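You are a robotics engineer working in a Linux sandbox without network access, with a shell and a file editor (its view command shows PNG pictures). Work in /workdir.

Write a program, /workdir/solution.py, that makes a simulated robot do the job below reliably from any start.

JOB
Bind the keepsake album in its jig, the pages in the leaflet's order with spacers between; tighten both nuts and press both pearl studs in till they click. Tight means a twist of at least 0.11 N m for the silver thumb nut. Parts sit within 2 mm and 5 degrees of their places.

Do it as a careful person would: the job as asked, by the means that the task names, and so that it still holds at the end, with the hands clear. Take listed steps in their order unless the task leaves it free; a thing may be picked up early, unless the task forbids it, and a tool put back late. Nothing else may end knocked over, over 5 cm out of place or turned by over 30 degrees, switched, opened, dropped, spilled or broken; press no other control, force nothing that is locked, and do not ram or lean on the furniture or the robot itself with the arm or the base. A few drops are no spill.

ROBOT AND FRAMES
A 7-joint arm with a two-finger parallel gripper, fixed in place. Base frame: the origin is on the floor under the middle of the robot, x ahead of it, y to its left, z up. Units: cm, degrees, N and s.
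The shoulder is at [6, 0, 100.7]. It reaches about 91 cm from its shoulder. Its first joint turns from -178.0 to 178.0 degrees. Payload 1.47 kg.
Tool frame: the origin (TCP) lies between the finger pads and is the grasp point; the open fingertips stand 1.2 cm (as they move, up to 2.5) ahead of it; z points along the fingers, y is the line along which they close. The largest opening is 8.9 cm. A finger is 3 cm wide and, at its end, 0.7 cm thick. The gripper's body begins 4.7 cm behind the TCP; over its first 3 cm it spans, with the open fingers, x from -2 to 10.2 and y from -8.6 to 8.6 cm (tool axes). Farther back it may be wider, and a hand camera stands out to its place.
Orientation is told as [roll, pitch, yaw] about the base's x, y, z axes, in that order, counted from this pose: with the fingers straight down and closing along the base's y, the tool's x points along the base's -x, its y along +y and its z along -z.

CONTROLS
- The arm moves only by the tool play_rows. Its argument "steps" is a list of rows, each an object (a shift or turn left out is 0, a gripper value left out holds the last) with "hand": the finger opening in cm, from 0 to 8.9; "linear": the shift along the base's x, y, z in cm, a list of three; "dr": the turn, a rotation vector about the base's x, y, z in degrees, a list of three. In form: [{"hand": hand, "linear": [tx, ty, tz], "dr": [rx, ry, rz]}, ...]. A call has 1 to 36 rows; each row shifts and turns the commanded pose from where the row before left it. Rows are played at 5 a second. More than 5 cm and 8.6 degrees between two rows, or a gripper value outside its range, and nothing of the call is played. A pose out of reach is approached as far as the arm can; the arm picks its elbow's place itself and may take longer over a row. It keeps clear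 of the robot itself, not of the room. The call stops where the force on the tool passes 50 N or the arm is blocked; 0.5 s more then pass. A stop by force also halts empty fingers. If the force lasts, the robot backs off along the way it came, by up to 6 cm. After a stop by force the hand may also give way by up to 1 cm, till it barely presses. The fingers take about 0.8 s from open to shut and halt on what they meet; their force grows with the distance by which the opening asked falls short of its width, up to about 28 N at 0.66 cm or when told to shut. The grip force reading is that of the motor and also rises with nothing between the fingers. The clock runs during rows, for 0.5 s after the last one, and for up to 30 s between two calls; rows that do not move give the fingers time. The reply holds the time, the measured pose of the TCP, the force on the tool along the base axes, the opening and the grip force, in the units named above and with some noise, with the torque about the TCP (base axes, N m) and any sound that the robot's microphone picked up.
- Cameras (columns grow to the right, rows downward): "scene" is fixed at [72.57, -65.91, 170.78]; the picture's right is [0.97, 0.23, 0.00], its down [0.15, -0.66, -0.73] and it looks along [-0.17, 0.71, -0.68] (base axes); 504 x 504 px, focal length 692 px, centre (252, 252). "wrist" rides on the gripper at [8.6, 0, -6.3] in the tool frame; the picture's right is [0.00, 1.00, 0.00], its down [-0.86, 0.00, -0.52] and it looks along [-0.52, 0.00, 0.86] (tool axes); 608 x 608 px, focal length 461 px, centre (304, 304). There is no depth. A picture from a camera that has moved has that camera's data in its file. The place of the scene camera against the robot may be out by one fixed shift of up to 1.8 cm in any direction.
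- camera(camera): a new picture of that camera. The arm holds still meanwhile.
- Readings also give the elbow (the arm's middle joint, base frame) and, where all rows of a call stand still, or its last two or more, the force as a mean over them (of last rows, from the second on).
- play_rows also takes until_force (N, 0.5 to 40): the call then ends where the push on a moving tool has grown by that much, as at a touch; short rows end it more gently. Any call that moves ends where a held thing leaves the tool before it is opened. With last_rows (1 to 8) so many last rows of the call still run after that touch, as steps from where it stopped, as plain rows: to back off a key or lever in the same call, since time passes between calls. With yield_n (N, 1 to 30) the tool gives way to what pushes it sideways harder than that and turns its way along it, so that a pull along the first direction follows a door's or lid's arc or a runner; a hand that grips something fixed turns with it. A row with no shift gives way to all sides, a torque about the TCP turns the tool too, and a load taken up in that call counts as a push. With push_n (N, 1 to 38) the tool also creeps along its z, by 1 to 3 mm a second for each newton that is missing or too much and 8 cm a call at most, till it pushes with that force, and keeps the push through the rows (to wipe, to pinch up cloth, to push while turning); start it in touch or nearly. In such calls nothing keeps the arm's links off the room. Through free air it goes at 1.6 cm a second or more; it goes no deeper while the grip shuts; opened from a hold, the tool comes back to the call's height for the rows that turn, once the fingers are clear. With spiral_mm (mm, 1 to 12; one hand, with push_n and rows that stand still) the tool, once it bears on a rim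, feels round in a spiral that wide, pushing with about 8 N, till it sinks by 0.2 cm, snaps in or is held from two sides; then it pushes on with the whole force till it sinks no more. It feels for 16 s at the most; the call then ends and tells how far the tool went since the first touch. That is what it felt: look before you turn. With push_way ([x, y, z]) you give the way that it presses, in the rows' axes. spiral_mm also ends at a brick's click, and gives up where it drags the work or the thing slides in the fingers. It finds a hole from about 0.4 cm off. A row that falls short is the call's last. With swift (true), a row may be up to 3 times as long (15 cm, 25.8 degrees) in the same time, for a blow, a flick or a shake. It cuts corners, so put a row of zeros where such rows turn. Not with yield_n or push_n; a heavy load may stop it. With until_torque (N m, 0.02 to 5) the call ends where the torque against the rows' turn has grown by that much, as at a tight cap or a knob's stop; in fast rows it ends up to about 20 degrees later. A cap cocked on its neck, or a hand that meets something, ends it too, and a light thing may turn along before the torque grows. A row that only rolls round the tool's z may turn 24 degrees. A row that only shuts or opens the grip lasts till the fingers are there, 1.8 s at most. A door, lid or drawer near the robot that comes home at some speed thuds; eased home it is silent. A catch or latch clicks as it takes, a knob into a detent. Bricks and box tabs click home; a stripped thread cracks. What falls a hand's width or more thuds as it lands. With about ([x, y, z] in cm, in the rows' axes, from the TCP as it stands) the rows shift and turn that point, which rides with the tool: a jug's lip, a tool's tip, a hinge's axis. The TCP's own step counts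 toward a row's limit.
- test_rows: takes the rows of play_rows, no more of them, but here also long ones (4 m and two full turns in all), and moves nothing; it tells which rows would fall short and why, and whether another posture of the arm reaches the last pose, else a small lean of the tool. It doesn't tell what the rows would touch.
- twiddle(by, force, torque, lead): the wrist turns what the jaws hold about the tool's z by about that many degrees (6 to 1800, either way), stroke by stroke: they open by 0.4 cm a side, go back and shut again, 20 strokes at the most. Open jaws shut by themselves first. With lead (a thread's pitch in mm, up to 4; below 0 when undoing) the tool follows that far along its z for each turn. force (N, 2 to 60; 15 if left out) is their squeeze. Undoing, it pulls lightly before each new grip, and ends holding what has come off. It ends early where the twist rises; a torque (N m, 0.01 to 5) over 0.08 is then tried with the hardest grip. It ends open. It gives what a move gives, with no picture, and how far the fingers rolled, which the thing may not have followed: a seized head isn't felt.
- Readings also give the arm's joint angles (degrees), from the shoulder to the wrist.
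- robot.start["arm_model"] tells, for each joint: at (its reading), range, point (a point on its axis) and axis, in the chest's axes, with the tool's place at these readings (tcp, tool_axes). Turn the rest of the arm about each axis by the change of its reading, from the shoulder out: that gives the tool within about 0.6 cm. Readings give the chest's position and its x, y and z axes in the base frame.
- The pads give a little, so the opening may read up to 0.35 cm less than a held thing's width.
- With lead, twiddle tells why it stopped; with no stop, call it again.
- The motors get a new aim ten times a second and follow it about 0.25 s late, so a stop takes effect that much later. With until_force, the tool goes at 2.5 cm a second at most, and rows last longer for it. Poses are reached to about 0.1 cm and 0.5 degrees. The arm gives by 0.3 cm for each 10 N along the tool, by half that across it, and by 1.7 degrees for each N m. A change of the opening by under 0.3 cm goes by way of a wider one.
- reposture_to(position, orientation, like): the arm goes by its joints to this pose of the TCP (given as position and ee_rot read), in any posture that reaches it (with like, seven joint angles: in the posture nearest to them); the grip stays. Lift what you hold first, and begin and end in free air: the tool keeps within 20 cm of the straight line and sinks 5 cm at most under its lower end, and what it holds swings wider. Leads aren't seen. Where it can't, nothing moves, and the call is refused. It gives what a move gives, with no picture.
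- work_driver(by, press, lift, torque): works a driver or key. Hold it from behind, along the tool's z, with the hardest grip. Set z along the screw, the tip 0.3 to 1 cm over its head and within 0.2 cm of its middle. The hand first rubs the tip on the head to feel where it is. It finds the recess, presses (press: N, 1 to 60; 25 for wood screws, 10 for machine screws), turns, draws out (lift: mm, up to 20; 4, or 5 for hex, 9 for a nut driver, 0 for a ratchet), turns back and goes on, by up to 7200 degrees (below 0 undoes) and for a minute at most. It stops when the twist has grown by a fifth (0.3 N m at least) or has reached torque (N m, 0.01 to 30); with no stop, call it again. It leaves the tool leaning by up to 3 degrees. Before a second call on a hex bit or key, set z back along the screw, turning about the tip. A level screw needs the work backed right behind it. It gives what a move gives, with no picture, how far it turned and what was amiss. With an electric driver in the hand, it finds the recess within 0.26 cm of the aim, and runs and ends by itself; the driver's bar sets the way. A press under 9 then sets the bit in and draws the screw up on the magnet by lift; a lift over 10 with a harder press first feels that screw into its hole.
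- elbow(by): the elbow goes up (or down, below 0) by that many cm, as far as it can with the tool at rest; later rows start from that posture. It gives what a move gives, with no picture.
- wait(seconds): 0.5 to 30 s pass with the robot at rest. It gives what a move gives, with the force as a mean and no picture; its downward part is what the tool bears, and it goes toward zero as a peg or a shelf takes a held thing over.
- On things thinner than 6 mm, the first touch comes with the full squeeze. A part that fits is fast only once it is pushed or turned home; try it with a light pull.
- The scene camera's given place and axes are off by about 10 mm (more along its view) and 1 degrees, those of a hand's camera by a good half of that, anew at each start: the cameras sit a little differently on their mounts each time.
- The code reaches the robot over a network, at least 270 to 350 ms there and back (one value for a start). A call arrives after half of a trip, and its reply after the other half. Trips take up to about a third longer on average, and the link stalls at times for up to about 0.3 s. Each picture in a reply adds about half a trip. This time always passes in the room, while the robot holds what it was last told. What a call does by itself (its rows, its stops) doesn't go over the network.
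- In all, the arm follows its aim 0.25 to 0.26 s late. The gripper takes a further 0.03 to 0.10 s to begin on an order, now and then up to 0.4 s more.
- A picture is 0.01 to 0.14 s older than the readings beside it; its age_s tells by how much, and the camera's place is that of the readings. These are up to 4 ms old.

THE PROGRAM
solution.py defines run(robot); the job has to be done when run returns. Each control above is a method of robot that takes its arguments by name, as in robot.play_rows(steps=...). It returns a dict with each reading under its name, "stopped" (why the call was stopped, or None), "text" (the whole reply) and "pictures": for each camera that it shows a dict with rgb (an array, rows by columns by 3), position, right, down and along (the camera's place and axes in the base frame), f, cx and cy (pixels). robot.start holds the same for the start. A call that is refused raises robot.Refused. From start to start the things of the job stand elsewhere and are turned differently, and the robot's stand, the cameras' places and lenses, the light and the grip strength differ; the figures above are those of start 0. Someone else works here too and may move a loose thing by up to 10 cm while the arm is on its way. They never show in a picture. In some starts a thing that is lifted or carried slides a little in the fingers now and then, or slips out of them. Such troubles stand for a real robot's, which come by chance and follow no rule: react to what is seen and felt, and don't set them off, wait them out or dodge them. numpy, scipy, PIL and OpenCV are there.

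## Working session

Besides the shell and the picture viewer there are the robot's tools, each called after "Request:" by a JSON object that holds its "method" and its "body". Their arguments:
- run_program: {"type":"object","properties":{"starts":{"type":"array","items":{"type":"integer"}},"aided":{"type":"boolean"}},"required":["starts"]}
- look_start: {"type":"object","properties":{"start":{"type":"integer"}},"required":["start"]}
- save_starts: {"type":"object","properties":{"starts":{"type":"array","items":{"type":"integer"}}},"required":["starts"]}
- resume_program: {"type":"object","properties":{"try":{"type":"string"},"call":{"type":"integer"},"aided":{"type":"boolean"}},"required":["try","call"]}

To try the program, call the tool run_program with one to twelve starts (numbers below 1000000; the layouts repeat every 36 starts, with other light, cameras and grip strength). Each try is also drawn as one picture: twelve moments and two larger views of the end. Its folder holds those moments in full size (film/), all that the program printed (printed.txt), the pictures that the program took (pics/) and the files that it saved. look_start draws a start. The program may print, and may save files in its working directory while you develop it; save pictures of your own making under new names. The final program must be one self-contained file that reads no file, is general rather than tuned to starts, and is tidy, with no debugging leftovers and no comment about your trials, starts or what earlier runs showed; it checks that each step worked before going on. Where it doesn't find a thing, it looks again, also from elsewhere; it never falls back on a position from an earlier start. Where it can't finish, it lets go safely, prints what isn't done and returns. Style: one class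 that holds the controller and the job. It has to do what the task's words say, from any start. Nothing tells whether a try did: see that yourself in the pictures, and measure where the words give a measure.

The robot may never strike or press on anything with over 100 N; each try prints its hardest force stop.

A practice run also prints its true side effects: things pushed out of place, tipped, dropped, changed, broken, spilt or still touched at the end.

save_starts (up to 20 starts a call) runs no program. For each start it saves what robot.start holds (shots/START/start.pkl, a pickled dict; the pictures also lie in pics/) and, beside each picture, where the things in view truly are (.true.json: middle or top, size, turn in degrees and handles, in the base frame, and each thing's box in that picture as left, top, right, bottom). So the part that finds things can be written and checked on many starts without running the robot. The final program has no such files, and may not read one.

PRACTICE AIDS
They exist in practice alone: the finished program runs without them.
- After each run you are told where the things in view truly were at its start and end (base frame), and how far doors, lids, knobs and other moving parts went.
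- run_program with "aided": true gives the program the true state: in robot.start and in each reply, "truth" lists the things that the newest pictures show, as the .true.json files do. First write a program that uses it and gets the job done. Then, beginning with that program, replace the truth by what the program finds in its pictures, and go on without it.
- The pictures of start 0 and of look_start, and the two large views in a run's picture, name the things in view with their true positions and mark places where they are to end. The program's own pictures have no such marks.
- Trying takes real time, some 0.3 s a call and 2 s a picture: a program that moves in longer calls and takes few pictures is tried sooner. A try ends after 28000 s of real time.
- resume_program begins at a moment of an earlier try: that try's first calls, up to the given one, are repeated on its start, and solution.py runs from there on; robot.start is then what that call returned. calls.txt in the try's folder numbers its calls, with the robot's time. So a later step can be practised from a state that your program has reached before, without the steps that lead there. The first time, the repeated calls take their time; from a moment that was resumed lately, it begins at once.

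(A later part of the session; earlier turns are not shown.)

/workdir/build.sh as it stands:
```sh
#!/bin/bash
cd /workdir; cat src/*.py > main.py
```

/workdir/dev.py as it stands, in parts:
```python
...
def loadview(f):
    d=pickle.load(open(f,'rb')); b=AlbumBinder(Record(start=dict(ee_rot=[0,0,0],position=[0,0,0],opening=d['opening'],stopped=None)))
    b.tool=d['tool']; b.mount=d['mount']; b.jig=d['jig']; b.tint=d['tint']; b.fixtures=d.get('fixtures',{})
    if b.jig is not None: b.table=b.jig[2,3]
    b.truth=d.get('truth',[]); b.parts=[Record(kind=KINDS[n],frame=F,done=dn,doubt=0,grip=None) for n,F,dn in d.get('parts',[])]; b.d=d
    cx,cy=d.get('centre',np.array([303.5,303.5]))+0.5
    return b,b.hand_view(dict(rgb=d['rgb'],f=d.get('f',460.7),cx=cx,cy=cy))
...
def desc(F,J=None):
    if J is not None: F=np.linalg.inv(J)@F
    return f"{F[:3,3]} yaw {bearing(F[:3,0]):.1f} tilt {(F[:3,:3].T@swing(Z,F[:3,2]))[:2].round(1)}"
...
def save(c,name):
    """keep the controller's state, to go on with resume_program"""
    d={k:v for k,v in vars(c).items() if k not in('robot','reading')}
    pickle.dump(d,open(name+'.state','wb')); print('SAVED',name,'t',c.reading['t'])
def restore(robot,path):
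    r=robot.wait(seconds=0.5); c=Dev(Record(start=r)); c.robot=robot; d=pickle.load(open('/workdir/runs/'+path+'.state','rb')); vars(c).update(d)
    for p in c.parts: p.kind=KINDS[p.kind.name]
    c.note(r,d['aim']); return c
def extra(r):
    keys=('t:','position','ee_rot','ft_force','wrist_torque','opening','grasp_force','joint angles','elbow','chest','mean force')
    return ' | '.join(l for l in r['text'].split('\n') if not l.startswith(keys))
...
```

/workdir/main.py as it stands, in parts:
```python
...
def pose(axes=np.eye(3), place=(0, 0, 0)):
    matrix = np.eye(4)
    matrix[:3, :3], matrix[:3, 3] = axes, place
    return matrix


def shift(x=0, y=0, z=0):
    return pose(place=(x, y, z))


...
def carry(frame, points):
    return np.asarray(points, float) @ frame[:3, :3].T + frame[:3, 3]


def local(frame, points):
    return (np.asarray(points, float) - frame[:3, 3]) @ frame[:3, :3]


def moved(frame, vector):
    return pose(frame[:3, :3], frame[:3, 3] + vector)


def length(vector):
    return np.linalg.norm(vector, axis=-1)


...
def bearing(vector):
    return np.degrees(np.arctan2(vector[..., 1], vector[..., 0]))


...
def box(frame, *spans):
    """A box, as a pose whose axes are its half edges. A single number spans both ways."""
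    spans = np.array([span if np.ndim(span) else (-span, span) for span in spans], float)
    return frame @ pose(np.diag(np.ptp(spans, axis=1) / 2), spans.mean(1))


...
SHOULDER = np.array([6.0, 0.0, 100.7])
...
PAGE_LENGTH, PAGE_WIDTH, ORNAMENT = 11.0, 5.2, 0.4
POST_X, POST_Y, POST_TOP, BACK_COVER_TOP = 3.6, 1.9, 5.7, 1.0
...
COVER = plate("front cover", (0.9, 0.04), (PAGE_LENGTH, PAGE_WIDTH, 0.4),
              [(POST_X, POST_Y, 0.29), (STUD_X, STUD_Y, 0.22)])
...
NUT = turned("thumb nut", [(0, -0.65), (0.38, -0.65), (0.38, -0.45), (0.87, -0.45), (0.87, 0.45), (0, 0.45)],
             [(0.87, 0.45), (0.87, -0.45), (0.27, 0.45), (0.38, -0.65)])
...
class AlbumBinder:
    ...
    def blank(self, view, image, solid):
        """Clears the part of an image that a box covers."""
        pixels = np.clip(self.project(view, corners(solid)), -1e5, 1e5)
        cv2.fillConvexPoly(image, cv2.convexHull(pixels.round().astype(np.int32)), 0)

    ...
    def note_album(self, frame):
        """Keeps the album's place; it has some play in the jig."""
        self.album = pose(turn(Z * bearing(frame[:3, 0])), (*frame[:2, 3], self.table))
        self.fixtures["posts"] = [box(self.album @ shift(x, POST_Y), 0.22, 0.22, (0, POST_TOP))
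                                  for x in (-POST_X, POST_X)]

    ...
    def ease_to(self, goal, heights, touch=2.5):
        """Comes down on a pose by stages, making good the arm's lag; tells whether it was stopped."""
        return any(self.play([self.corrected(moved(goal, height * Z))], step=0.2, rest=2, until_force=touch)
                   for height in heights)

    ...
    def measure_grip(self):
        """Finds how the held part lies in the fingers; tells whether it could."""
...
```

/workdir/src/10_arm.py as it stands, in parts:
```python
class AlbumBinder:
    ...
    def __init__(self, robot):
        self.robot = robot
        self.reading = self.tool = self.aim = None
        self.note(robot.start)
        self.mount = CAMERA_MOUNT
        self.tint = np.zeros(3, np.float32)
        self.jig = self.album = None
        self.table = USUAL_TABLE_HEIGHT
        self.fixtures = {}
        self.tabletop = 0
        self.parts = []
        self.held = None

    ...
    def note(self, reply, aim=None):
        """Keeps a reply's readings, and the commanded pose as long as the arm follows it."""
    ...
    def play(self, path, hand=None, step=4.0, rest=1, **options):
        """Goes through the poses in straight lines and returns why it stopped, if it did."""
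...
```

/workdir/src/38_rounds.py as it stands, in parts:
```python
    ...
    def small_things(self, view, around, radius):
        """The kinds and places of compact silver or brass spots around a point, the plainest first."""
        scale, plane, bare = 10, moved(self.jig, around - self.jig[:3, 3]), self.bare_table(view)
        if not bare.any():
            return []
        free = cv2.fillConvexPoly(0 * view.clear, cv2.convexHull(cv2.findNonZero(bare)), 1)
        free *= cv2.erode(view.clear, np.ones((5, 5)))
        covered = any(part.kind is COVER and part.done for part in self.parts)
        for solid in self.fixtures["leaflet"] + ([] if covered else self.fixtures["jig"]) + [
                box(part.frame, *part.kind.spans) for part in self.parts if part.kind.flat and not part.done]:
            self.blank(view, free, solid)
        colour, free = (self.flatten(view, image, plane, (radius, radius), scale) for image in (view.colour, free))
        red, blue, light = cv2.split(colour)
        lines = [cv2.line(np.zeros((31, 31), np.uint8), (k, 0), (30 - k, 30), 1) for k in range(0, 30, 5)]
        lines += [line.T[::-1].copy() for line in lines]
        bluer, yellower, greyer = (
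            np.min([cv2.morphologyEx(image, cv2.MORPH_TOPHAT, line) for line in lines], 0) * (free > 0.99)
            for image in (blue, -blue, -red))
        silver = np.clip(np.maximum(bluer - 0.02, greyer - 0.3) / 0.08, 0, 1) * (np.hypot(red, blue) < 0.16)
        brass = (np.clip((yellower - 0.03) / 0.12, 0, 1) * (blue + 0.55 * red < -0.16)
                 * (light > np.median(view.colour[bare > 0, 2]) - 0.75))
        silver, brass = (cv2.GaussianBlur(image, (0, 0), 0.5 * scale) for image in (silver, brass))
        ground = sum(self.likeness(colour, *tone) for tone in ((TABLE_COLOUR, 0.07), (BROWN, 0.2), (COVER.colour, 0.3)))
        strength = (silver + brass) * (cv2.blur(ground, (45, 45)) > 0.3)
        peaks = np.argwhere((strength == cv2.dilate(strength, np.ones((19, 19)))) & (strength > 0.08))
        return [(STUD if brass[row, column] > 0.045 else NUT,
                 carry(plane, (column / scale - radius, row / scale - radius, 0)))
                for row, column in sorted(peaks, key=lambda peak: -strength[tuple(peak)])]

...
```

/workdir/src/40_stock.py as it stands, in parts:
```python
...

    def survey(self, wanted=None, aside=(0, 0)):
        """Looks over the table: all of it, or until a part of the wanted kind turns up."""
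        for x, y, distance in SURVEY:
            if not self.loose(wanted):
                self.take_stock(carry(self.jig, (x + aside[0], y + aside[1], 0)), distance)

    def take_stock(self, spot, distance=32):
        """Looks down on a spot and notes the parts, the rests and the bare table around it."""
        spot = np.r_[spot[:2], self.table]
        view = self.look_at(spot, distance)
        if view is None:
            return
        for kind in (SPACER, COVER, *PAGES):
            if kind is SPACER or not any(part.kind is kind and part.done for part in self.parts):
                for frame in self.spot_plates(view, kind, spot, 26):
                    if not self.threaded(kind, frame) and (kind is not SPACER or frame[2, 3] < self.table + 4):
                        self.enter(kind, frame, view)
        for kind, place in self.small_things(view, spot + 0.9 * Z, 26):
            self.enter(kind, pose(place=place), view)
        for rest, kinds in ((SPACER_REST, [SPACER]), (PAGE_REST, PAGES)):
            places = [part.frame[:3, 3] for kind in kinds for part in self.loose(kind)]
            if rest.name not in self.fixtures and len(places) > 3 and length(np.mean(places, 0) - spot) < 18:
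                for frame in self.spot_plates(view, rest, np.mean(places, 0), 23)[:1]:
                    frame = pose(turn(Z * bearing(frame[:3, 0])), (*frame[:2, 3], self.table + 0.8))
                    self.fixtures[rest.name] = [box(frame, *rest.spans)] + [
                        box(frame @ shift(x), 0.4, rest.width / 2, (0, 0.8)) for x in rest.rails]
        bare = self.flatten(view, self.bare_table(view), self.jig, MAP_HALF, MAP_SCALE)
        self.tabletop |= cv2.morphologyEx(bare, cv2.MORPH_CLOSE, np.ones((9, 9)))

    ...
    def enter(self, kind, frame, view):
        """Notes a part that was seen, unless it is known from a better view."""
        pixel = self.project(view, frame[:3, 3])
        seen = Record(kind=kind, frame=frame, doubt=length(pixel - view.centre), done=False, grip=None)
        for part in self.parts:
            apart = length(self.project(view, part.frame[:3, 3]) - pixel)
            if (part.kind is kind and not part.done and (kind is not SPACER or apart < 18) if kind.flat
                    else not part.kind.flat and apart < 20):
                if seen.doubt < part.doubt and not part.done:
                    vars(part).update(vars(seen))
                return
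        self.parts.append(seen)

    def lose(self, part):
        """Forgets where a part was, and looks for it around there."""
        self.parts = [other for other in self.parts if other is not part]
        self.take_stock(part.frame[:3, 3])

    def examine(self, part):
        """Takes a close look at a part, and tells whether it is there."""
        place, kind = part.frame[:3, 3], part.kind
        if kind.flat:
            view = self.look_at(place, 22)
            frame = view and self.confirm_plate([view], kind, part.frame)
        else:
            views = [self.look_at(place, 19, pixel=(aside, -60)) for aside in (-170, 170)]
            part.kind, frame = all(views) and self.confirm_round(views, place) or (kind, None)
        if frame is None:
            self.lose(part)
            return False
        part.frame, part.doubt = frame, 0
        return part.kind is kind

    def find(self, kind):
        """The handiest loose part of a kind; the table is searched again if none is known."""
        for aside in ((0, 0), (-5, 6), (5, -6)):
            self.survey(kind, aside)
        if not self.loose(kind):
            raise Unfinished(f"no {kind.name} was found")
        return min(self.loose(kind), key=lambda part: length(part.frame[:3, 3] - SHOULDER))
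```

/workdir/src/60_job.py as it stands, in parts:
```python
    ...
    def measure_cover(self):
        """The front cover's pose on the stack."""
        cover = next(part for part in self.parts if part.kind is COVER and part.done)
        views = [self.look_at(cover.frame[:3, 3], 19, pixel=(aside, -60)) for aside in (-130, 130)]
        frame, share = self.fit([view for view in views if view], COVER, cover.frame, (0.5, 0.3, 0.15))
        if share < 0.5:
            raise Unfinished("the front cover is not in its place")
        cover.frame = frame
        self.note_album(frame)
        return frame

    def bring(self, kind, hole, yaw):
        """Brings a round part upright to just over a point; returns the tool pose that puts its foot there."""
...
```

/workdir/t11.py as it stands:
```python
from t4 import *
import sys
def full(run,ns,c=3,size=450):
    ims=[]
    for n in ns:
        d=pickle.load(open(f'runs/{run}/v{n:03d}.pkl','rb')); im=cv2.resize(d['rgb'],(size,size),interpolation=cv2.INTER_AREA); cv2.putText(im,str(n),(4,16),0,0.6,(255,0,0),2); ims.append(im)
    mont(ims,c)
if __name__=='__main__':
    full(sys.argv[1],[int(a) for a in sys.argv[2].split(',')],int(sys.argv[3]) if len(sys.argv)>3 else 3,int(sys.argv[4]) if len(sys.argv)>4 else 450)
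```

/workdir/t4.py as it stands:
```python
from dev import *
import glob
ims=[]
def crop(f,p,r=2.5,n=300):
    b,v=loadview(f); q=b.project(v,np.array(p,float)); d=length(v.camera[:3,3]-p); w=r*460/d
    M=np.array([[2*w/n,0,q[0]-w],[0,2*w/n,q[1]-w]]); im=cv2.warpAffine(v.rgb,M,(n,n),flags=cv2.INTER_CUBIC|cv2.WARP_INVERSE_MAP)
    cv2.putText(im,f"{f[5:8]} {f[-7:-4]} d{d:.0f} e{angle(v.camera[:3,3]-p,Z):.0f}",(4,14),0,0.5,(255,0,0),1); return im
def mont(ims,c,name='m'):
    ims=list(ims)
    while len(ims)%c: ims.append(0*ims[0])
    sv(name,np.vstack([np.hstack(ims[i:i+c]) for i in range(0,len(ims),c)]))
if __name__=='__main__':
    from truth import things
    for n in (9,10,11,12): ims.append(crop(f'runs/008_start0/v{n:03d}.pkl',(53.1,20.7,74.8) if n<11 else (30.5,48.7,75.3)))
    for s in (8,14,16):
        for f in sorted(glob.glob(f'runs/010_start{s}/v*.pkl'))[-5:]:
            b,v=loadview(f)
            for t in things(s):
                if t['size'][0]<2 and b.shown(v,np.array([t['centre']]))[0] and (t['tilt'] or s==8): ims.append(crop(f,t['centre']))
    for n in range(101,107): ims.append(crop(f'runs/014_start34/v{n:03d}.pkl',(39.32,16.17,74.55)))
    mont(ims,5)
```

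View /workdir/v/m.png

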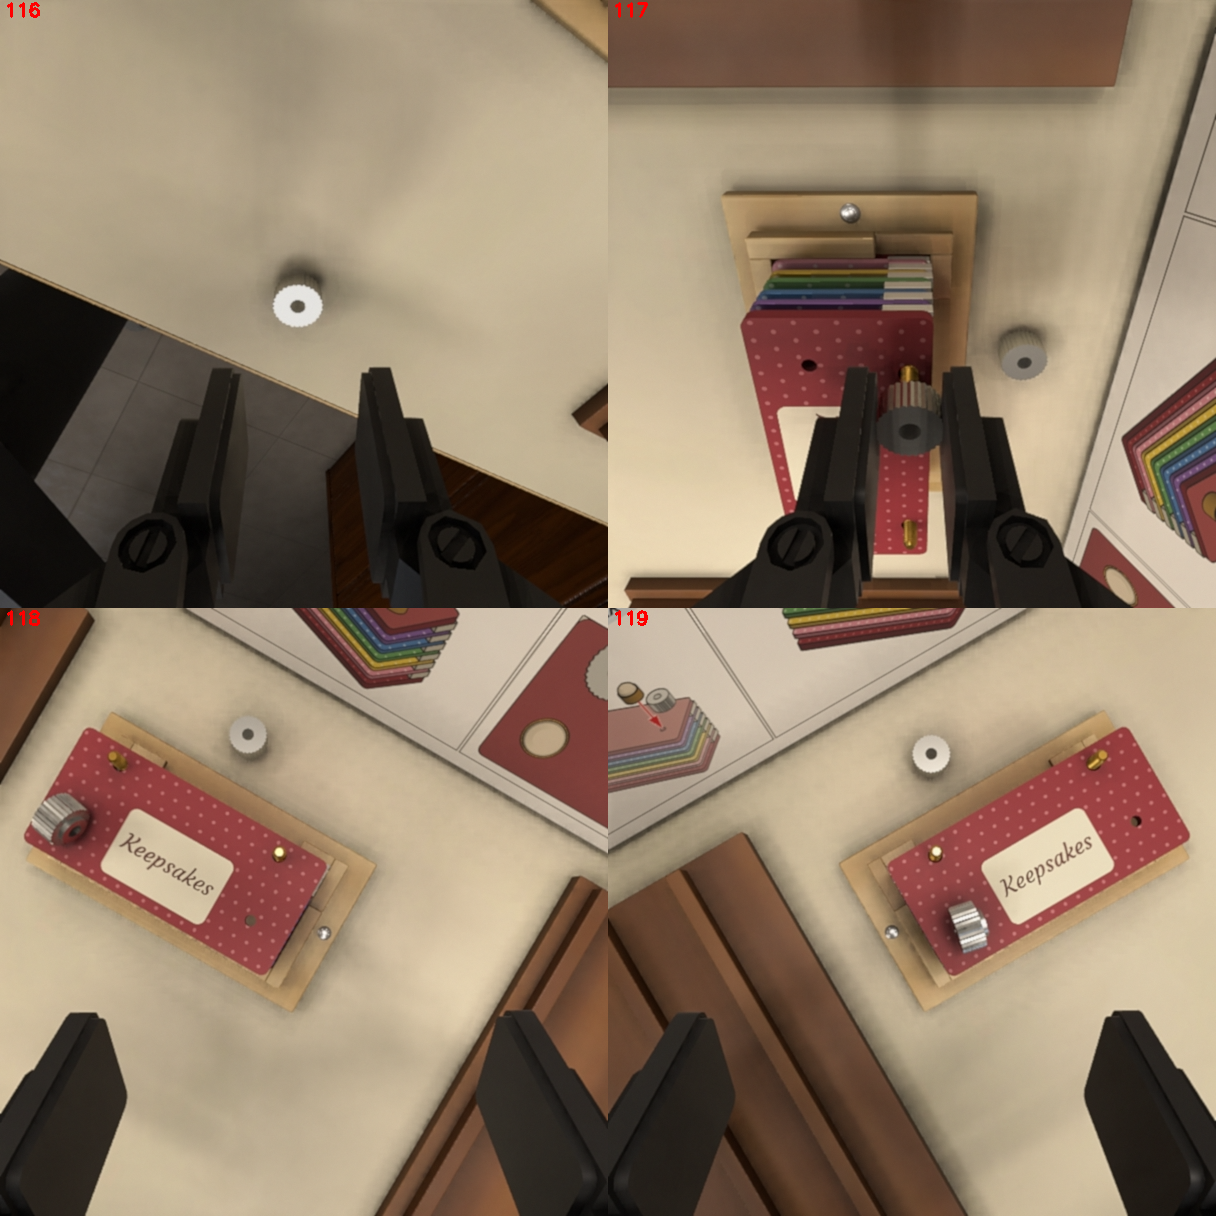

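```bash
cd /workdir; for r in 014 015 016 017 018; do echo "== $r"; cat runs/${r}_start34/solution.py | cut -c1-260 | tail -n +3; cat runs/${r}_start34/printed.txt | cut -c1-300 | tail -n 14; done
```

```text
== 014
def run(robot):
    c=restore(robot,'012_start34/l4.8'); J=c.jig; c.n=100
    cov=[p for p in c.parts if p.kind is COVER][0]; cov.frame=J@shift(0,0,4.9)
    A=c.tool_axes
    # cover close-ups
    for yaw,lean in((-135,31),(-45,10)):
        c.travel(c.looking(carry(J,(0,0,5)),17,A(yaw,lean),(0,-60)),8.9)
    nut=np.array([33.3,21.5,74.55])
    c.travel(c.looking(nut,14,A(-135,31),(0,-60)),8.9)
    nut=np.array([39.32,16.17,74.55]); stand=pose(turn(Z*-45),nut); T=c.pinch_pose(stand,0,0,0.4,1.8)
    c.travel(c.looking(nut,14,A(-135,31),(0,-60)),8.9); c.snap()
    c.travel(moved(T,5*Z),4.0); c.snap()
    c.play([moved(T,1.6*Z)],rest=2); c.ease_to(T,(1,0)); c.snap(); c.set_hand(0); c.snap(); print(c.reading['opening'])
    grip=np.linalg.inv(c.tool)@stand
    c.play([moved(c.aim,8*Z)],step=2); c.snap()
    top=J@shift(-POST_X,POST_Y,POST_TOP+0.55)
    T=top@np.linalg.inv(grip)
    c.travel(moved(T,1.5*Z)); c.snap()
    c.ease_to(T,(1,.6,.25)); c.snap()
    c.ease_to(T,(-0.9,),3); c.snap(); print('depth',c.tool[2,3]-T[2,3])
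    c.note(robot.wait(seconds=0.5)); c.T=T; c.grip=grip; save(c,'nut')
   ease 1 [ 0.09  0.06 -0.02] [-0.    0.14  0.1 ] [-1.0, -0.2, -0.1] 
   ease 0 [ 0.02 -0.08  0.01] [-0.07 -0.35  0.1 ] [0.8, 0.9, 0.0] 
1.74
   ease 1 [0.16 0.08 0.04] [-0.    0.   -0.04] [0.3, 0.3, 0.2] 
   ease 0.6 [-0.05  0.02  0.02] [-0.    0.   -0.04] [0.7, -0.6, 0.1] 
   ease 0.25 [-0.03  0.03 -0.08] [-0.    0.   -0.04] [0.0, 1.0, -0.4] 
   ease -0.9 [0.04 0.01 0.58] [ 0.07 -0.07 -0.04] [1.4, 0.7, -0.4] stopped in row 5: th
depth -0.32067025947797845
SAVED nut t 555.0
== 015
def run(robot):
    c=restore(robot,'014_start34/nut'); J=c.jig; c.n=200
    for i in range(5):
        r=c.note(robot.twiddle(by=360,force=15,torque=0.14,lead=1.0)); print(i,r['t'],r['position'],r['ee_rot'],r['opening'],r['ft_force'],r['wrist_torque'],extra(r),r['stopped'])
        p=robot.camera(camera='wrist'); print(tr(p,'nut'))
    print(r.keys())
0 575.0 [47.5, 32.52, 81.87] [-0.2, -0.1, 135.6] 2.63 [-0.1, 0.4, 0.0] [-0.01, -0.01, -0.01] fingers rolled: 360.0 | strokes: 3 None
[([47.6, 32.5, 79.8], -79.0, 0), ([52.6, 33.9, 74.5], -107.0, 0)]
1 602.8 [47.6, 32.52, 81.75] [-0.3, 0.6, 135.4] 2.63 [-0.8, -1.3, -0.3] [-0.02, -0.03, 0.02] fingers rolled: 360.0 | strokes: 3 None
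[([47.5, 32.6, 79.7], -79.0, 0), ([52.6, 33.9, 74.5], -107.0, 0)]
2 630.0 [47.54, 32.64, 81.7] [0.2, 0.6, 135.5] 2.63 [0.5, 0.9, 0.3] [0.02, 0.01, 0.0] fingers rolled: 360.0 | strokes: 3 None
[([47.6, 32.6, 79.6], -80.0, 0), ([52.6, 33.9, 74.5], -107.0, 0)]
3 657.4 [47.58, 32.67, 81.68] [0.4, 0.7, 135.5] 2.63 [0.2, 0.4, 0.1] [0.01, 0.0, 0.0] fingers rolled: 360.0 | strokes: 3 None
[([47.6, 32.6, 79.6], -80.0, 0), ([52.6, 33.9, 74.5], -107.0, 0)]
4 683.8 [47.67, 32.65, 81.59] [0.7, 0.7, 135.7] 2.63 [0.0, -0.4, 0.2] [-0.02, 0.01, 0.01] fingers rolled: 360.0 | strokes: 3 None
[([47.6, 32.6, 79.5], -80.0, 0), ([52.6, 33.9, 74.5], -107.0, 0)]
dict_keys(['stopped', 'text', 't', 'position', 'ee_rot', 'ft_force', 'mean force', 'wrist_torque', 'opening', 'grasp_force', 'joint angles', 'elbow', 'chest position', 'chest axes', 'fingers rolled', 'strokes', 'truth', 'pictures'])
== 016
def run(robot):
    c=restore(robot,'014_start34/nut'); J=c.jig; c.n=200; print(c.reading['joint angles'])
    for i in range(3):
        r=c.note(robot.twiddle(by=1800,force=15,torque=0.14,lead=0.8)); print(i,r['t'],r['position'],r['ee_rot'],r['opening'],r['ft_force'],r['wrist_torque'],extra(r),r['stopped'],r['joint angles'])
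        p=robot.camera(camera='wrist'); print(tr(p,'nut'),tr(p,'front'))
    print(r.keys())
[162.1, -44.7, -115.1, 110.3, -47.8, 58.3, 114.0]
0 721.2 [47.61, 32.62, 81.48] [0.0, -0.2, 100.5] 2.64 [-0.1, 0.4, 0.0] [-0.01, -0.01, -0.01] fingers rolled: 394.0 | strokes: 4 | stopped: the twist at the wrist rose to the torque asked for the twist at the wrist rose to the torque asked for [164.7, -40.8, -119.4, 111.3, -43.9, 54.9, 146.5]
[([47.6, 32.6, 79.4], -150.0, 0), ([52.6, 33.9, 74.5], -107.0, 0)] [([48.8, 28.8, 78.7], -45.0, 3)]
1 741.1 [47.66, 32.62, 81.47] [-0.2, 0.1, -93.7] 2.64 [0.1, -0.2, -0.2] [-0.01, 0.01, -0.01] fingers rolled: 2.0 | strokes: 2 | stopped: the twist at the wrist rose to the torque asked for the twist at the wrist rose to the torque asked for [155.7, -61.2, -101.4, 108.8, -64.7, 71.3, -8.9]
[([47.7, 32.6, 79.4], -164.0, 0), ([52.6, 33.9, 74.5], -107.0, 0)] [([48.8, 28.8, 78.7], -45.0, 3)]
2 753.0 [47.65, 32.62, 81.46] [-0.4, 0.1, -100.9] 2.64 [0.0, 0.7, 0.7] [-0.03, 0.02, 0.04] fingers rolled: 2.0 | strokes: 2 | stopped: the twist at the wrist rose to the torque asked for the twist at the wrist rose to the torque asked for [156.0, -60.2, -102.1, 108.8, -63.7, 70.5, -2.2]
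[([47.6, 32.6, 79.4], -172.0, 0), ([52.6, 33.9, 74.5], -107.0, 0)] [([48.8, 28.8, 78.7], -45.0, 3)]
dict_keys(['stopped', 'text', 't', 'position', 'ee_rot', 'ft_force', 'mean force', 'wrist_torque', 'opening', 'grasp_force', 'joint angles', 'elbow', 'chest position', 'chest axes', 'fingers rolled', 'strokes', 'truth', 'pictures'])
== 017
def run(robot):
    c=restore(robot,'014_start34/nut'); J=c.jig; c.n=200; T=c.tool
    def cover():
        c.play([moved(T,5*Z)],hand=4,step=1.5,rest=2); v=c.snap(); F,q=c.fit_plate([v],COVER,J@shift(0,0,4.9)); print('cover',desc(F,J),q); c.play([moved(T,1*Z)],hand=2.7); c.ease_to(T,(0,))
    cover()
    c.set_hand(0)
    for i in range(22):
        c.play([c.aim@pose(turn(Z*4))],rest=3); r=c.reading
        print(round(r['ee_rot'][2],1),r['wrist_torque'][2],r['ft_force'][2],extra(r).split('|',1)[-1][:80] if 'sound' in r['text'] or 'crack' in r['text'] else '',tr(robot.camera(camera='wrist'),'nut')[0] if i%3==0 else '')
    c.set_hand(2.7); T=c.tool; cover()
62.2 0.11 0.0  
61.5 0.17 0.9  
60.8 0.15 0.2  ([47.6, 32.4, 79.7], 173.0, 2)
60.0 0.15 0.9  
59.3 0.11 2.4  
58.6 0.13 1.1  ([47.6, 32.3, 79.9], 172.0, 3)
57.7 0.1 1.4  
57.0 0.09 1.9  
56.2 0.13 2.6  ([47.6, 32.1, 80.2], 171.0, 5)
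55.6 0.1 3.5  
54.9 0.06 3.5  
53.9 0.12 4.8  ([47.6, 31.9, 80.5], 170.0, 7)
cover [-0.04  0.14  4.9 ] yaw -0.5 tilt [-3.3 -0.4] 0.8020833333333334
   ease 0 [ 0.04  0.06 -0.1 ] [ 0.02 -0.14 -0.  ] [0.3, -0.2, 0.7] 
== 018
def run(robot):
    c=restore(robot,'014_start34/nut'); J=c.jig; c.n=200; T=c.tool
    T=pose(c.tool_axes(-135-90),T[:3,3]); c.play(c.sweep(c.aim,T),rest=2); print(c.reading['joint angles'])
    T=pose(c.tool_axes(-100),T[:3,3]); c.play(c.sweep(c.aim,T),rest=2); print(c.reading['joint angles'],extra(c.reading))
    def cover():
        T=c.tool; c.play([moved(T,5*Z)],hand=4,step=1.5,rest=2); v=c.snap(); F,q=c.fit_plate([v],COVER,J@shift(0,0,4.9)); print('cover',desc(F,J),q); c.play([moved(T,1*Z)],hand=2.7); c.play([T],step=0.3)
    for tq in (0.06,0.09,0.11,0.14,0.17,0.2,0.24,0.28,0.33,0.4):
        c.set_hand(0); y=c.reading['ee_rot'][2]
        r=c.note(robot.play_rows(steps=[dict(dr=[0,0,-1.0])]*24,until_torque=tq))
        print(tq,round(y-r['ee_rot'][2],1),r['wrist_torque'][2],r['ft_force'],extra(r)[50:150],tr(robot.camera(camera='wrist'),'nut')[0],r['joint angles'][6])
        c.set_hand(2.6)
        if tq in (0.17,0.28,0.4): cover()
[155.8, -60.5, -101.6, 109.2, -64.6, 71.0, -2.6] joints allow a turn about the tool's z of: [190.0, -170.0]
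0.06 1.0 0.01 [0.0, -0.7, 0.2]  -170.0] | stopped in row 3: the torque grew by the amount asked; the commanded pose is now the meas ([47.6, 32.6, 79.4], -150.0, 0) -1.7
0.09 14.9 -0.01 [-0.3, 1.2, 0.5]  -190.0] | stopped in row 17: the torque grew by the amount asked; the commanded pose is now the mea ([47.6, 32.6, 79.4], -152.0, 0) 12.5
0.11 0.9 -0.02 [-0.1, 0.8, -0.5]  -190.0] | stopped in row 3: the torque grew by the amount asked; the commanded pose is now the meas ([47.6, 32.6, 79.4], -152.0, 0) 13.3
0.14 2.5 -0.03 [0.1, -0.3, -0.8]  -190.0] | stopped in row 4: the torque grew by the amount asked; the commanded pose is now the meas ([47.6, 32.6, 79.4], -154.0, 0) 15.6
0.17 14.6 0.01 [0.0, -0.9, 0.1]  -210.0] | stopped in row 17: the torque grew by the amount asked; the commanded pose is now the mea ([47.6, 32.6, 79.4], -168.0, 0) 29.5
cover [-0.04  0.13  4.94] yaw -0.7 tilt [-2.5 -0.2] 0.8837209302325582
0.2 23.6 0.18 [2.1, 0.8, 0.1]  -230.0] ([47.6, 32.6, 79.4], 170.0, 0) 51.6
0.24 21.0 0.03 [-0.7, -0.2, -0.5]  -250.0] | stopped in row 23: the torque grew by the amount asked; the commanded pose is now the mea ([47.6, 32.6, 79.4], 150.0, 0) 71.6
0.28 -336.0 -0.01 [-0.1, 0.2, 0.2] -280.0] ([47.6, 32.6, 79.4], 147.0, 0) 93.8
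cover [-0.14  0.09  4.92] yaw -1.1 tilt [-2.6 -0. ] 0.8478260869565217
0.33 23.8 0.17 [1.8, 2.1, 0.4] -300.0] ([47.6, 32.6, 79.4], 143.0, 0) 115.5
0.4 23.7 -0.01 [-0.1, 0.9, 0.6] -320.0] ([47.6, 32.6, 79.4], 142.0, 0) 137.5
cover [-0.12  0.11  4.95] yaw -1.1 tilt [-3.4 -0.4] 0.8977272727272727
```

```bash
cd /workdir; python - <<'E'
import re
def sub(f,a,b):
    s=open(f).read(); assert s.count(a)==1,(f,a,s.count(a)); open(f,'w').write(s.replace(a,b))
sub('src/38_rounds.py','''        covered = any(part.kind is COVER and part.done for part in self.parts)
        for solid in self.fixtures["leaflet"] + ([] if covered else self.fixtures["jig"]) + [
                box(part.frame, *part.kind.spans) for part in self.parts if part.kind.flat and not part.done]:
            self.blank(view, free, solid)
''','''        plates = [box(part.frame, *part.kind.spans) for part in self.parts if part.kind.flat]
        for solid in self.fixtures["leaflet"] + self.fixtures["jig"] + plates if around[2] < self.table + 4 else ():
            self.blank(view, free, solid)
''')
sub('src/40_stock.py','''            self.enter(kind, pose(place=place), view)
        for rest''','''            self.enter(kind, pose(place=place), view)
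        for cover in self.placed(COVER):
            for kind, place in self.small_things(view, cover.frame[:3, 3] + 0.8 * Z, 6):
                x, y, _ = local(cover.frame, place)
                if max(abs(x) - PAGE_LENGTH / 2, abs(y) - PAGE_WIDTH / 2, 1 - np.hypot(abs(x) - POST_X, y - POST_Y)) < 0:
                    self.enter(kind, pose(place=place), view)
        for rest''')
sub('src/40_stock.py','''    def survey(self''','''    def placed(self, kind):
        return [part for part in self.parts if part.kind is kind and part.done]

    def survey(self''')
sub('src/40_stock.py','''not any(part.kind is kind and part.done for part in self.parts):''','''not self.placed(kind):''')
sub('src/40_stock.py','''                return
        self.parts.append(seen)
''','''                return
        if kind.flat or self.misses(seen) < 3:
            self.parts.append(seen)

    def misses(self, part):
        """How often a close look has found nothing where this part seems to be."""
        return sum(kind is part.kind and length(place - part.frame[:3, 3]) < 1.5 for kind, place in self.missed)
''')
sub('src/40_stock.py','''        if frame is None:
            self.lose(part)
            return False
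        part.frame, part.doubt = frame, 0''','''        if frame is None:
            self.missed.append((kind, place))
            self.lose(part)
            return False
        part.frame, part.doubt = frame, 0''')
sub('src/40_stock.py','''key=lambda part: length(part.frame[:3, 3] - SHOULDER))''','''key=lambda part: (self.misses(part), length(part.frame[:3, 3] - SHOULDER)))''')
sub('src/10_arm.py','''        self.parts = []
''','''        self.parts, self.missed = [], []
''')
sub('src/60_job.py','''next(part for part in self.parts if part.kind is COVER and part.done)''','''self.placed(COVER)[0]''')
E
./build.sh
cat > solution.py <<'E'
import sys; sys.path.insert(0,'/workdir')
from dev import *
def run(robot):
    c=restore(robot,'012_start34/l4.8'); c.verbose=False; c.n=100; J=c.jig; c.tabletop=0; c.note_album(J)
    for p in c.parts:
        if p.kind is COVER: p.frame=J@shift(0,0,4.9); p.done=True
    c.held=None
    c.survey(); print([(p.kind.name,local(J,p.frame[:3,3]).round(1).tolist()) for p in c.parts if not p.done])
    C=c.measure_cover(); print('cover',desc(C,J))
    hole=carry(C,(-POST_X,POST_Y,0)); hole[2]=c.table+POST_TOP
    tool=c.bring(NUT,hole,bearing(J[:3,0])); part=c.held
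    c.goal=tool; c.note(robot.wait(seconds=0.5),c.aim); save(c,'nut')
    for aside in ((0,0),(0.25,0),(0,0.25),(-0.2,-0.2),(0.1,0)):
        g=moved(tool,J[:3,:2]@aside)
        c.ease_to(g,(0.8,0.4,0.15,-0.6),3); print(aside,'touch',local(J,c.tool[:3,3])-local(J,tool[:3,3]))
        c.play([],rest=3,push_n=8,spiral_mm=4); r=c.reading
        print('   spiral',r['t'],local(J,c.tool[:3,3])-local(J,tool[:3,3]),r['ft_force'],r['stopped'],extra(r)[:400],list(r.keys())[12:])
        c.play([moved(c.tool,1.2*Z)],step=0.3); c.play([moved(tool,2*Z)],step=0.5,rest=2); c.measure_grip()
E
```

```text
(no output)
```

Request:
{"method": "resume_program", "body": {"try": "012_start34", "call": 258, "aided": true}}

```text
start 34: the program ran to its end; ended at 802 s after 98 calls; force stops 0; side effects: album back was pushed out of place; album nut is still touched; picture: runs/023_start34/film.png
truly, at the start (base frame, cm): spacer strip middle [27.2, 30.5, 75.8], turned -45.0 degrees; pink page middle [74.6, -1.3, 75.9], turned -33.0 degrees; spacer strip middle [30.0, 33.3, 75.8], turned -45.0 degrees; yellow page middle [67.9, 16.7, 75.9], turned -45.0 degrees; spacer strip middle [32.9, 36.1, 75.8], turned -45.0 degrees; green page middle [65.8, -4.5, 75.9], turned -45.0 degrees; spacer strip middle [35.7, 39.0, 75.8], turned -45.0 degrees; blue page middle [58.9, 15.2, 75.8], turned 141.0 degrees; spacer strip middle [38.5, 41.8, 75.8], turned -45.0 degrees; purple page middle [56.2, 5.2, 75.9], turned -45.0 degrees; spacer strip middle [41.4, 44.6, 75.8], turned -45.0 degrees; front cover middle [79.3, 8.9, 75.8], turned -45.0 degrees; silver thumb nut middle [52.6, 33.9, 74.5], turned -107.0 degrees; pearl stud middle [42.2, 55.7, 74.8], turned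 35.0 degrees; page rest middle [66.8, 6.1, 74.8], turned -45.0 degrees; back cover middle [48.8, 28.7, 77.2], turned -45.0 degrees
truly, at the end (base frame, cm): spacer strip middle [51.3, 32.1, 77.7], turned -7.0 degrees; pink page middle [51.0, 30.2, 78.2], turned -8.0 degrees; spacer strip middle [51.3, 32.1, 78.3], turned -8.0 degrees; yellow page middle [51.1, 30.2, 78.8], turned -8.0 degrees; spacer strip middle [51.3, 32.1, 78.9], turned -7.0 degrees; green page middle [51.0, 30.2, 79.5], turned -8.0 degrees; spacer strip middle [51.2, 32.1, 79.6], turned -8.0 degrees; blue page middle [51.0, 30.2, 80.1], turned -8.0 degrees; spacer strip middle [51.3, 32.1, 80.2], turned -8.0 degrees; purple page middle [51.0, 30.2, 80.7], turned -8.0 degrees; spacer strip middle [51.3, 32.1, 80.8], turned -8.0 degrees; front cover middle [50.9, 30.2, 81.2], turned -8.0 degrees; silver thumb nut middle [47.7, 32.6, 82.4], turned -8.0 degrees; silver thumb nut middle [52.6, 33.9, 74.5], turned -107.0 degrees; back cover middle [51.0, 30.2, 79.7], turned -8.0 degrees; album leaflet middle [65.0, 40.7, 87.3], turned -45.0 degrees
irst touch', 'chest position', 'chest axes', 'truth', 'pictures']
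678 v118 measure_grip: True [0.06 0.01 1.79] pitch 3.0 roll 0.0 (array([0.93, 1.  , 0.92, 0.91]), np.float64(0.0))
687 v118 ease_to: stopped at [ 0.02 -0.02  0.09] F [-0.1, -0.1, -0.9] stopped in row 3: the force on the tool 
(0.25, 0) touch [ 0.27 -0.02  0.09]
   spiral 704.4 [ 0.1  -0.24 -0.45] [1.2, 0.4, 6.8] None joints allow a turn about the tool's z of: [310.0, -110.0] | the tool went since the first touch: [-0.44, -0.11, -0.43] ["joints allow a turn about the tool's z of", 'the tool went since the first touch', 'chest position', 'chest axes', 'truth', 'pictures']
708 v119 measure_grip: True [-0.01  0.01  1.54] pitch -1.1 roll -0.0 (array([1.  , 1.  , 0.91, 0.91]), np.float64(0.01))
718 v119 ease_to: stopped at [-0.01  0.07 -0.17] F [0.5, 0.0, -1.1] stopped in row 4: the force on the tool 
(0, 0.25) touch [-0.01  0.32 -0.17]
   spiral 735.9 [ 0.11  0.36 -0.77] [3.3, -0.5, 6.0] None joints allow a turn about the tool's z of: [310.0, -110.0] | the tool went since the first touch: [0.06, -0.14, -0.51] ["joints allow a turn about the tool's z of", 'the tool went since the first touch', 'chest position', 'chest axes', 'truth', 'pictures']
740 v120 measure_grip: True [ 0.05 -0.    1.52] pitch -3.4 roll -0.0 (array([1.  , 1.  , 0.73, 1.  ]), np.float64(0.0))
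750 v120 ease_to: stopped at [-0.04  0.06 -0.1 ] F [-0.4, -0.1, -1.5] stopped in row 4: the force on the tool 
(-0.2, -0.2) touch [-0.24 -0.14 -0.1 ]
   spiral 767.2 [-0.26 -0.38 -0.56] [1.8, -2.4, 6.5] None joints allow a turn about the tool's z of: [310.0, -110.0] | the tool went since the first touch: [-0.24, -0.26, -0.35] ["joints allow a turn about the tool's z of", 'the tool went since the first touch', 'chest position', 'chest axes', 'truth', 'pictures']
771 v121 measure_grip: True [0.07 0.01 1.42] pitch 0.1 roll 0.0 (array([1.  , 1.  , 0.91, 1.  ]), np.float64(0.0))
780 v121 ease_to: stopped at [ 0.02  0.04 -0.3 ] F [0.0, 0.9, -0.1] stopped in row 5: the force on the tool 
(0.1, 0) touch [ 0.12  0.04 -0.3 ]
   spiral 797.6 [ 0.1   0.65 -0.87] [-4.9, -3.1, 7.4] None joints allow a turn about the tool's z of: [310.0, -110.0] | the tool went since the first touch: [0.31, 0.41, -0.49] ["joints allow a turn about the tool's z of", 'the tool went since the first touch', 'chest position', 'chest axes', 'truth', 'pictures']
802 v122 measure_grip: True [0.07 0.01 1.38] pitch 0.1 roll -0.0 (array([0.93, 1.  , 1.  , 0.91]), np.float64(0.0))
```

```bash
cd /workdir; cat runs/023_start34/printed.txt | cut -c1-330; python t11.py 023_start34 117,118,119,120,121,122 3 450
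```

```text
[('thumb nut', [-1.0, 6.5, 0.9]), ('pearl stud', [-23.8, 14.4, 0.9]), ('pearl stud', [-30.3, -7.7, 0.9]), ('thumb nut', [-5.8, -16.0, 0.9])]
cover [-0.08 -0.01  4.88] yaw -0.1 tilt [-0.1 -0. ]
562 v109 examine: True thumb nut [ -5.81 -15.93   0.65] yaw 14.5 tilt [-2.2 -4.4]
588 v110 grip_at: False thumb nut [ -5.72 -15.88   1.5 ] yaw 14.5 tilt [-2.2 -4.4] lean 0 yaw -165 d0.40 o2.37 [-0.03  0.05  2.04] pitch -1.7 roll -4.9
588 v110 pick: False thumb nut [ -5.72 -15.88   1.5 ] yaw 14.5 tilt [-2.2 -4.4]
614 v113 lose: thumb nut was [ -5.72 -15.88   1.5 ] now [[-1.0, 6.5, 0.9], [2.2, -15.4, 0.9]]
614 v113 examine: False thumb nut [ -5.72 -15.88   1.5 ] yaw 14.5 tilt [-2.2 -4.4]
624 v115 examine: True thumb nut [  2.1  -15.39   0.7 ] yaw -15.4 tilt [4.2 3.4]
646 v116 grip_at: True thumb nut [  2.1  -15.39   0.7 ] yaw -15.4 tilt [4.2 3.4] lean 0 yaw -105 d0.40 o1.7 [0.1  0.04 2.08] pitch -5.7 roll -0.9
649 v117 measure_grip: True [0.13 0.01 2.03] pitch -1.1 roll -0.0 (array([1.  , 1.  , 1.  , 0.91]), np.float64(0.0))
SAVED nut t 652.3
659 v117 ease_to: stopped at [-0.04  0.07 -0.26] F [0.6, 1.2, 0.2] stopped in row 4: the force on the tool 
(0, 0) touch [-0.04  0.07 -0.26]
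   spiral 673.4 [ 0.69  0.41 -0.45] [0.7, -3.2, 6.9] None joints allow a turn about the tool's z of: [310.0, -110.0] | the tool went since the first touch: [0.77, -0.26, -0.15] ["joints allow a turn about the tool's z of", 'the tool went since the first touch', 'chest position', 'chest axes', 'truth', 'pictures']
678 v118 measure_grip: True [0.06 0.01 1.79] pitch 3.0 roll 0.0 (array([0.93, 1.  , 0.92, 0.91]), np.float64(0.0))
687 v118 ease_to: stopped at [ 0.02 -0.02  0.09] F [-0.1, -0.1, -0.9] stopped in row 3: the force on the tool 
(0.25, 0) touch [ 0.27 -0.02  0.09]
   spiral 704.4 [ 0.1  -0.24 -0.45] [1.2, 0.4, 6.8] None joints allow a turn about the tool's z of: [310.0, -110.0] | the tool went since the first touch: [-0.44, -0.11, -0.43] ["joints allow a turn about the tool's z of", 'the tool went since the first touch', 'chest position', 'chest axes', 'truth', 'pictures']
708 v119 measure_grip: True [-0.01  0.01  1.54] pitch -1.1 roll -0.0 (array([1.  , 1.  , 0.91, 0.91]), np.float64(0.01))
718 v119 ease_to: stopped at [-0.01  0.07 -0.17] F [0.5, 0.0, -1.1] stopped in row 4: the force on the tool 
(0, 0.25) touch [-0.01  0.32 -0.17]
   spiral 735.9 [ 0.11  0.36 -0.77] [3.3, -0.5, 6.0] None joints allow a turn about the tool's z of: [310.0, -110.0] | the tool went since the first touch: [0.06, -0.14, -0.51] ["joints allow a turn about the tool's z of", 'the tool went since the first touch', 'chest position', 'chest axes', 'truth', 'pictures']
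740 v120 measure_grip: True [ 0.05 -0.    1.52] pitch -3.4 roll -0.0 (array([1.  , 1.  , 0.73, 1.  ]), np.float64(0.0))
750 v120 ease_to: stopped at [-0.04  0.06 -0.1 ] F [-0.4, -0.1, -1.5] stopped in row 4: the force on the tool 
(-0.2, -0.2) touch [-0.24 -0.14 -0.1 ]
   spiral 767.2 [-0.26 -0.38 -0.56] [1.8, -2.4, 6.5] None joints allow a turn about the tool's z of: [310.0, -110.0] | the tool went since the first touch: [-0.24, -0.26, -0.35] ["joints allow a turn about the tool's z of", 'the tool went since the first touch', 'chest position', 'chest axes', 'truth', 'pictures']
771 v121 measure_grip: True [0.07 0.01 1.42] pitch 0.1 roll 0.0 (array([1.  , 1.  , 0.91, 1.  ]), np.float64(0.0))
780 v121 ease_to: stopped at [ 0.02  0.04 -0.3 ] F [0.0, 0.9, -0.1] stopped in row 5: the force on the tool 
(0.1, 0) touch [ 0.12  0.04 -0.3 ]
   spiral 797.6 [ 0.1   0.65 -0.87] [-4.9, -3.1, 7.4] None joints allow a turn about the tool's z of: [310.0, -110.0] | the tool went since the first touch: [0.31, 0.41, -0.49] ["joints allow a turn about the tool's z of", 'the tool went since the first touch', 'chest position', 'chest axes', 'truth', 'pictures']
802 v122 measure_grip: True [0.07 0.01 1.38] pitch 0.1 roll -0.0 (array([0.93, 1.  , 1.  , 0.91]), np.float64(0.0))
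```

View /workdir/v/m.png

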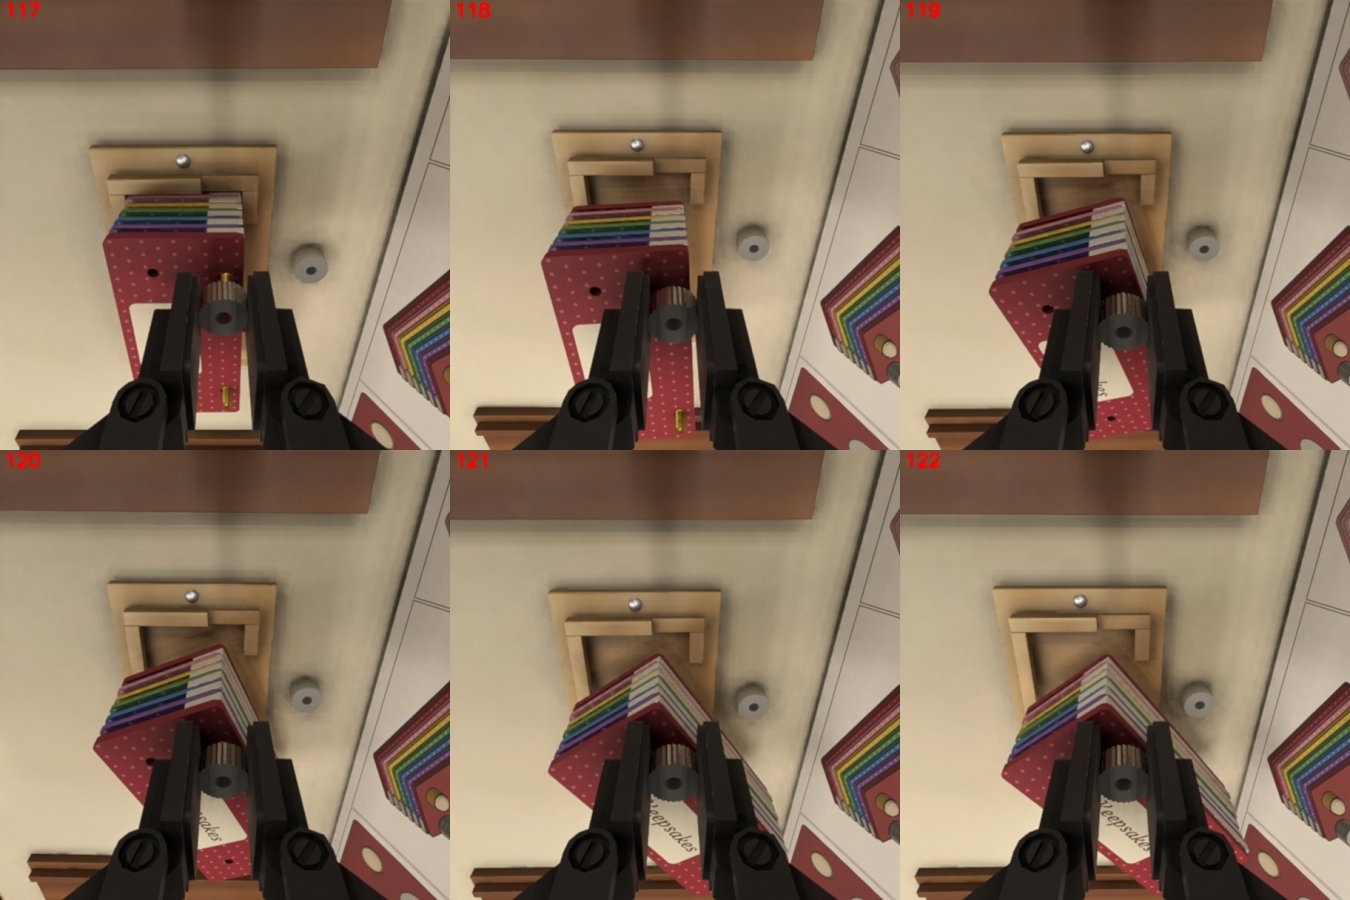

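```bash
cd /workdir; cat > t12.py <<'E'
from t4 import *
ims=[]
for f,p,r in (('022_start34/v117',(-3.6,1.9,5.7),1.2),('022_start34/v118',(-3.6,1.9,5.5),0.9),('022_start34/v119',(-3.6,1.9,5.5),0.9),('022_start34/v118',(3.6,1.9,5.5),0.9),('022_start34/v119',(3.6,1.9,5.5),0.9),('022_start34/v118',(-4,-1,5.7),1.4),('022_start34/v119',(-4,-1,5.7),1.4),('023_start34/v117',(-3.6,1.9,5.7),1.2)):
    b,v=loadview('runs/'+f+'.pkl'); ims.append(crop('runs/'+f+'.pkl',carry(b.jig,p),r,340))
mont(ims,4)
E
python t12.py; grep -n wait runs/023_start34/calls.txt
```

```text
30:30 68.2 s wait
259:259 504.7 s wait
316:316 652.3 s wait
```

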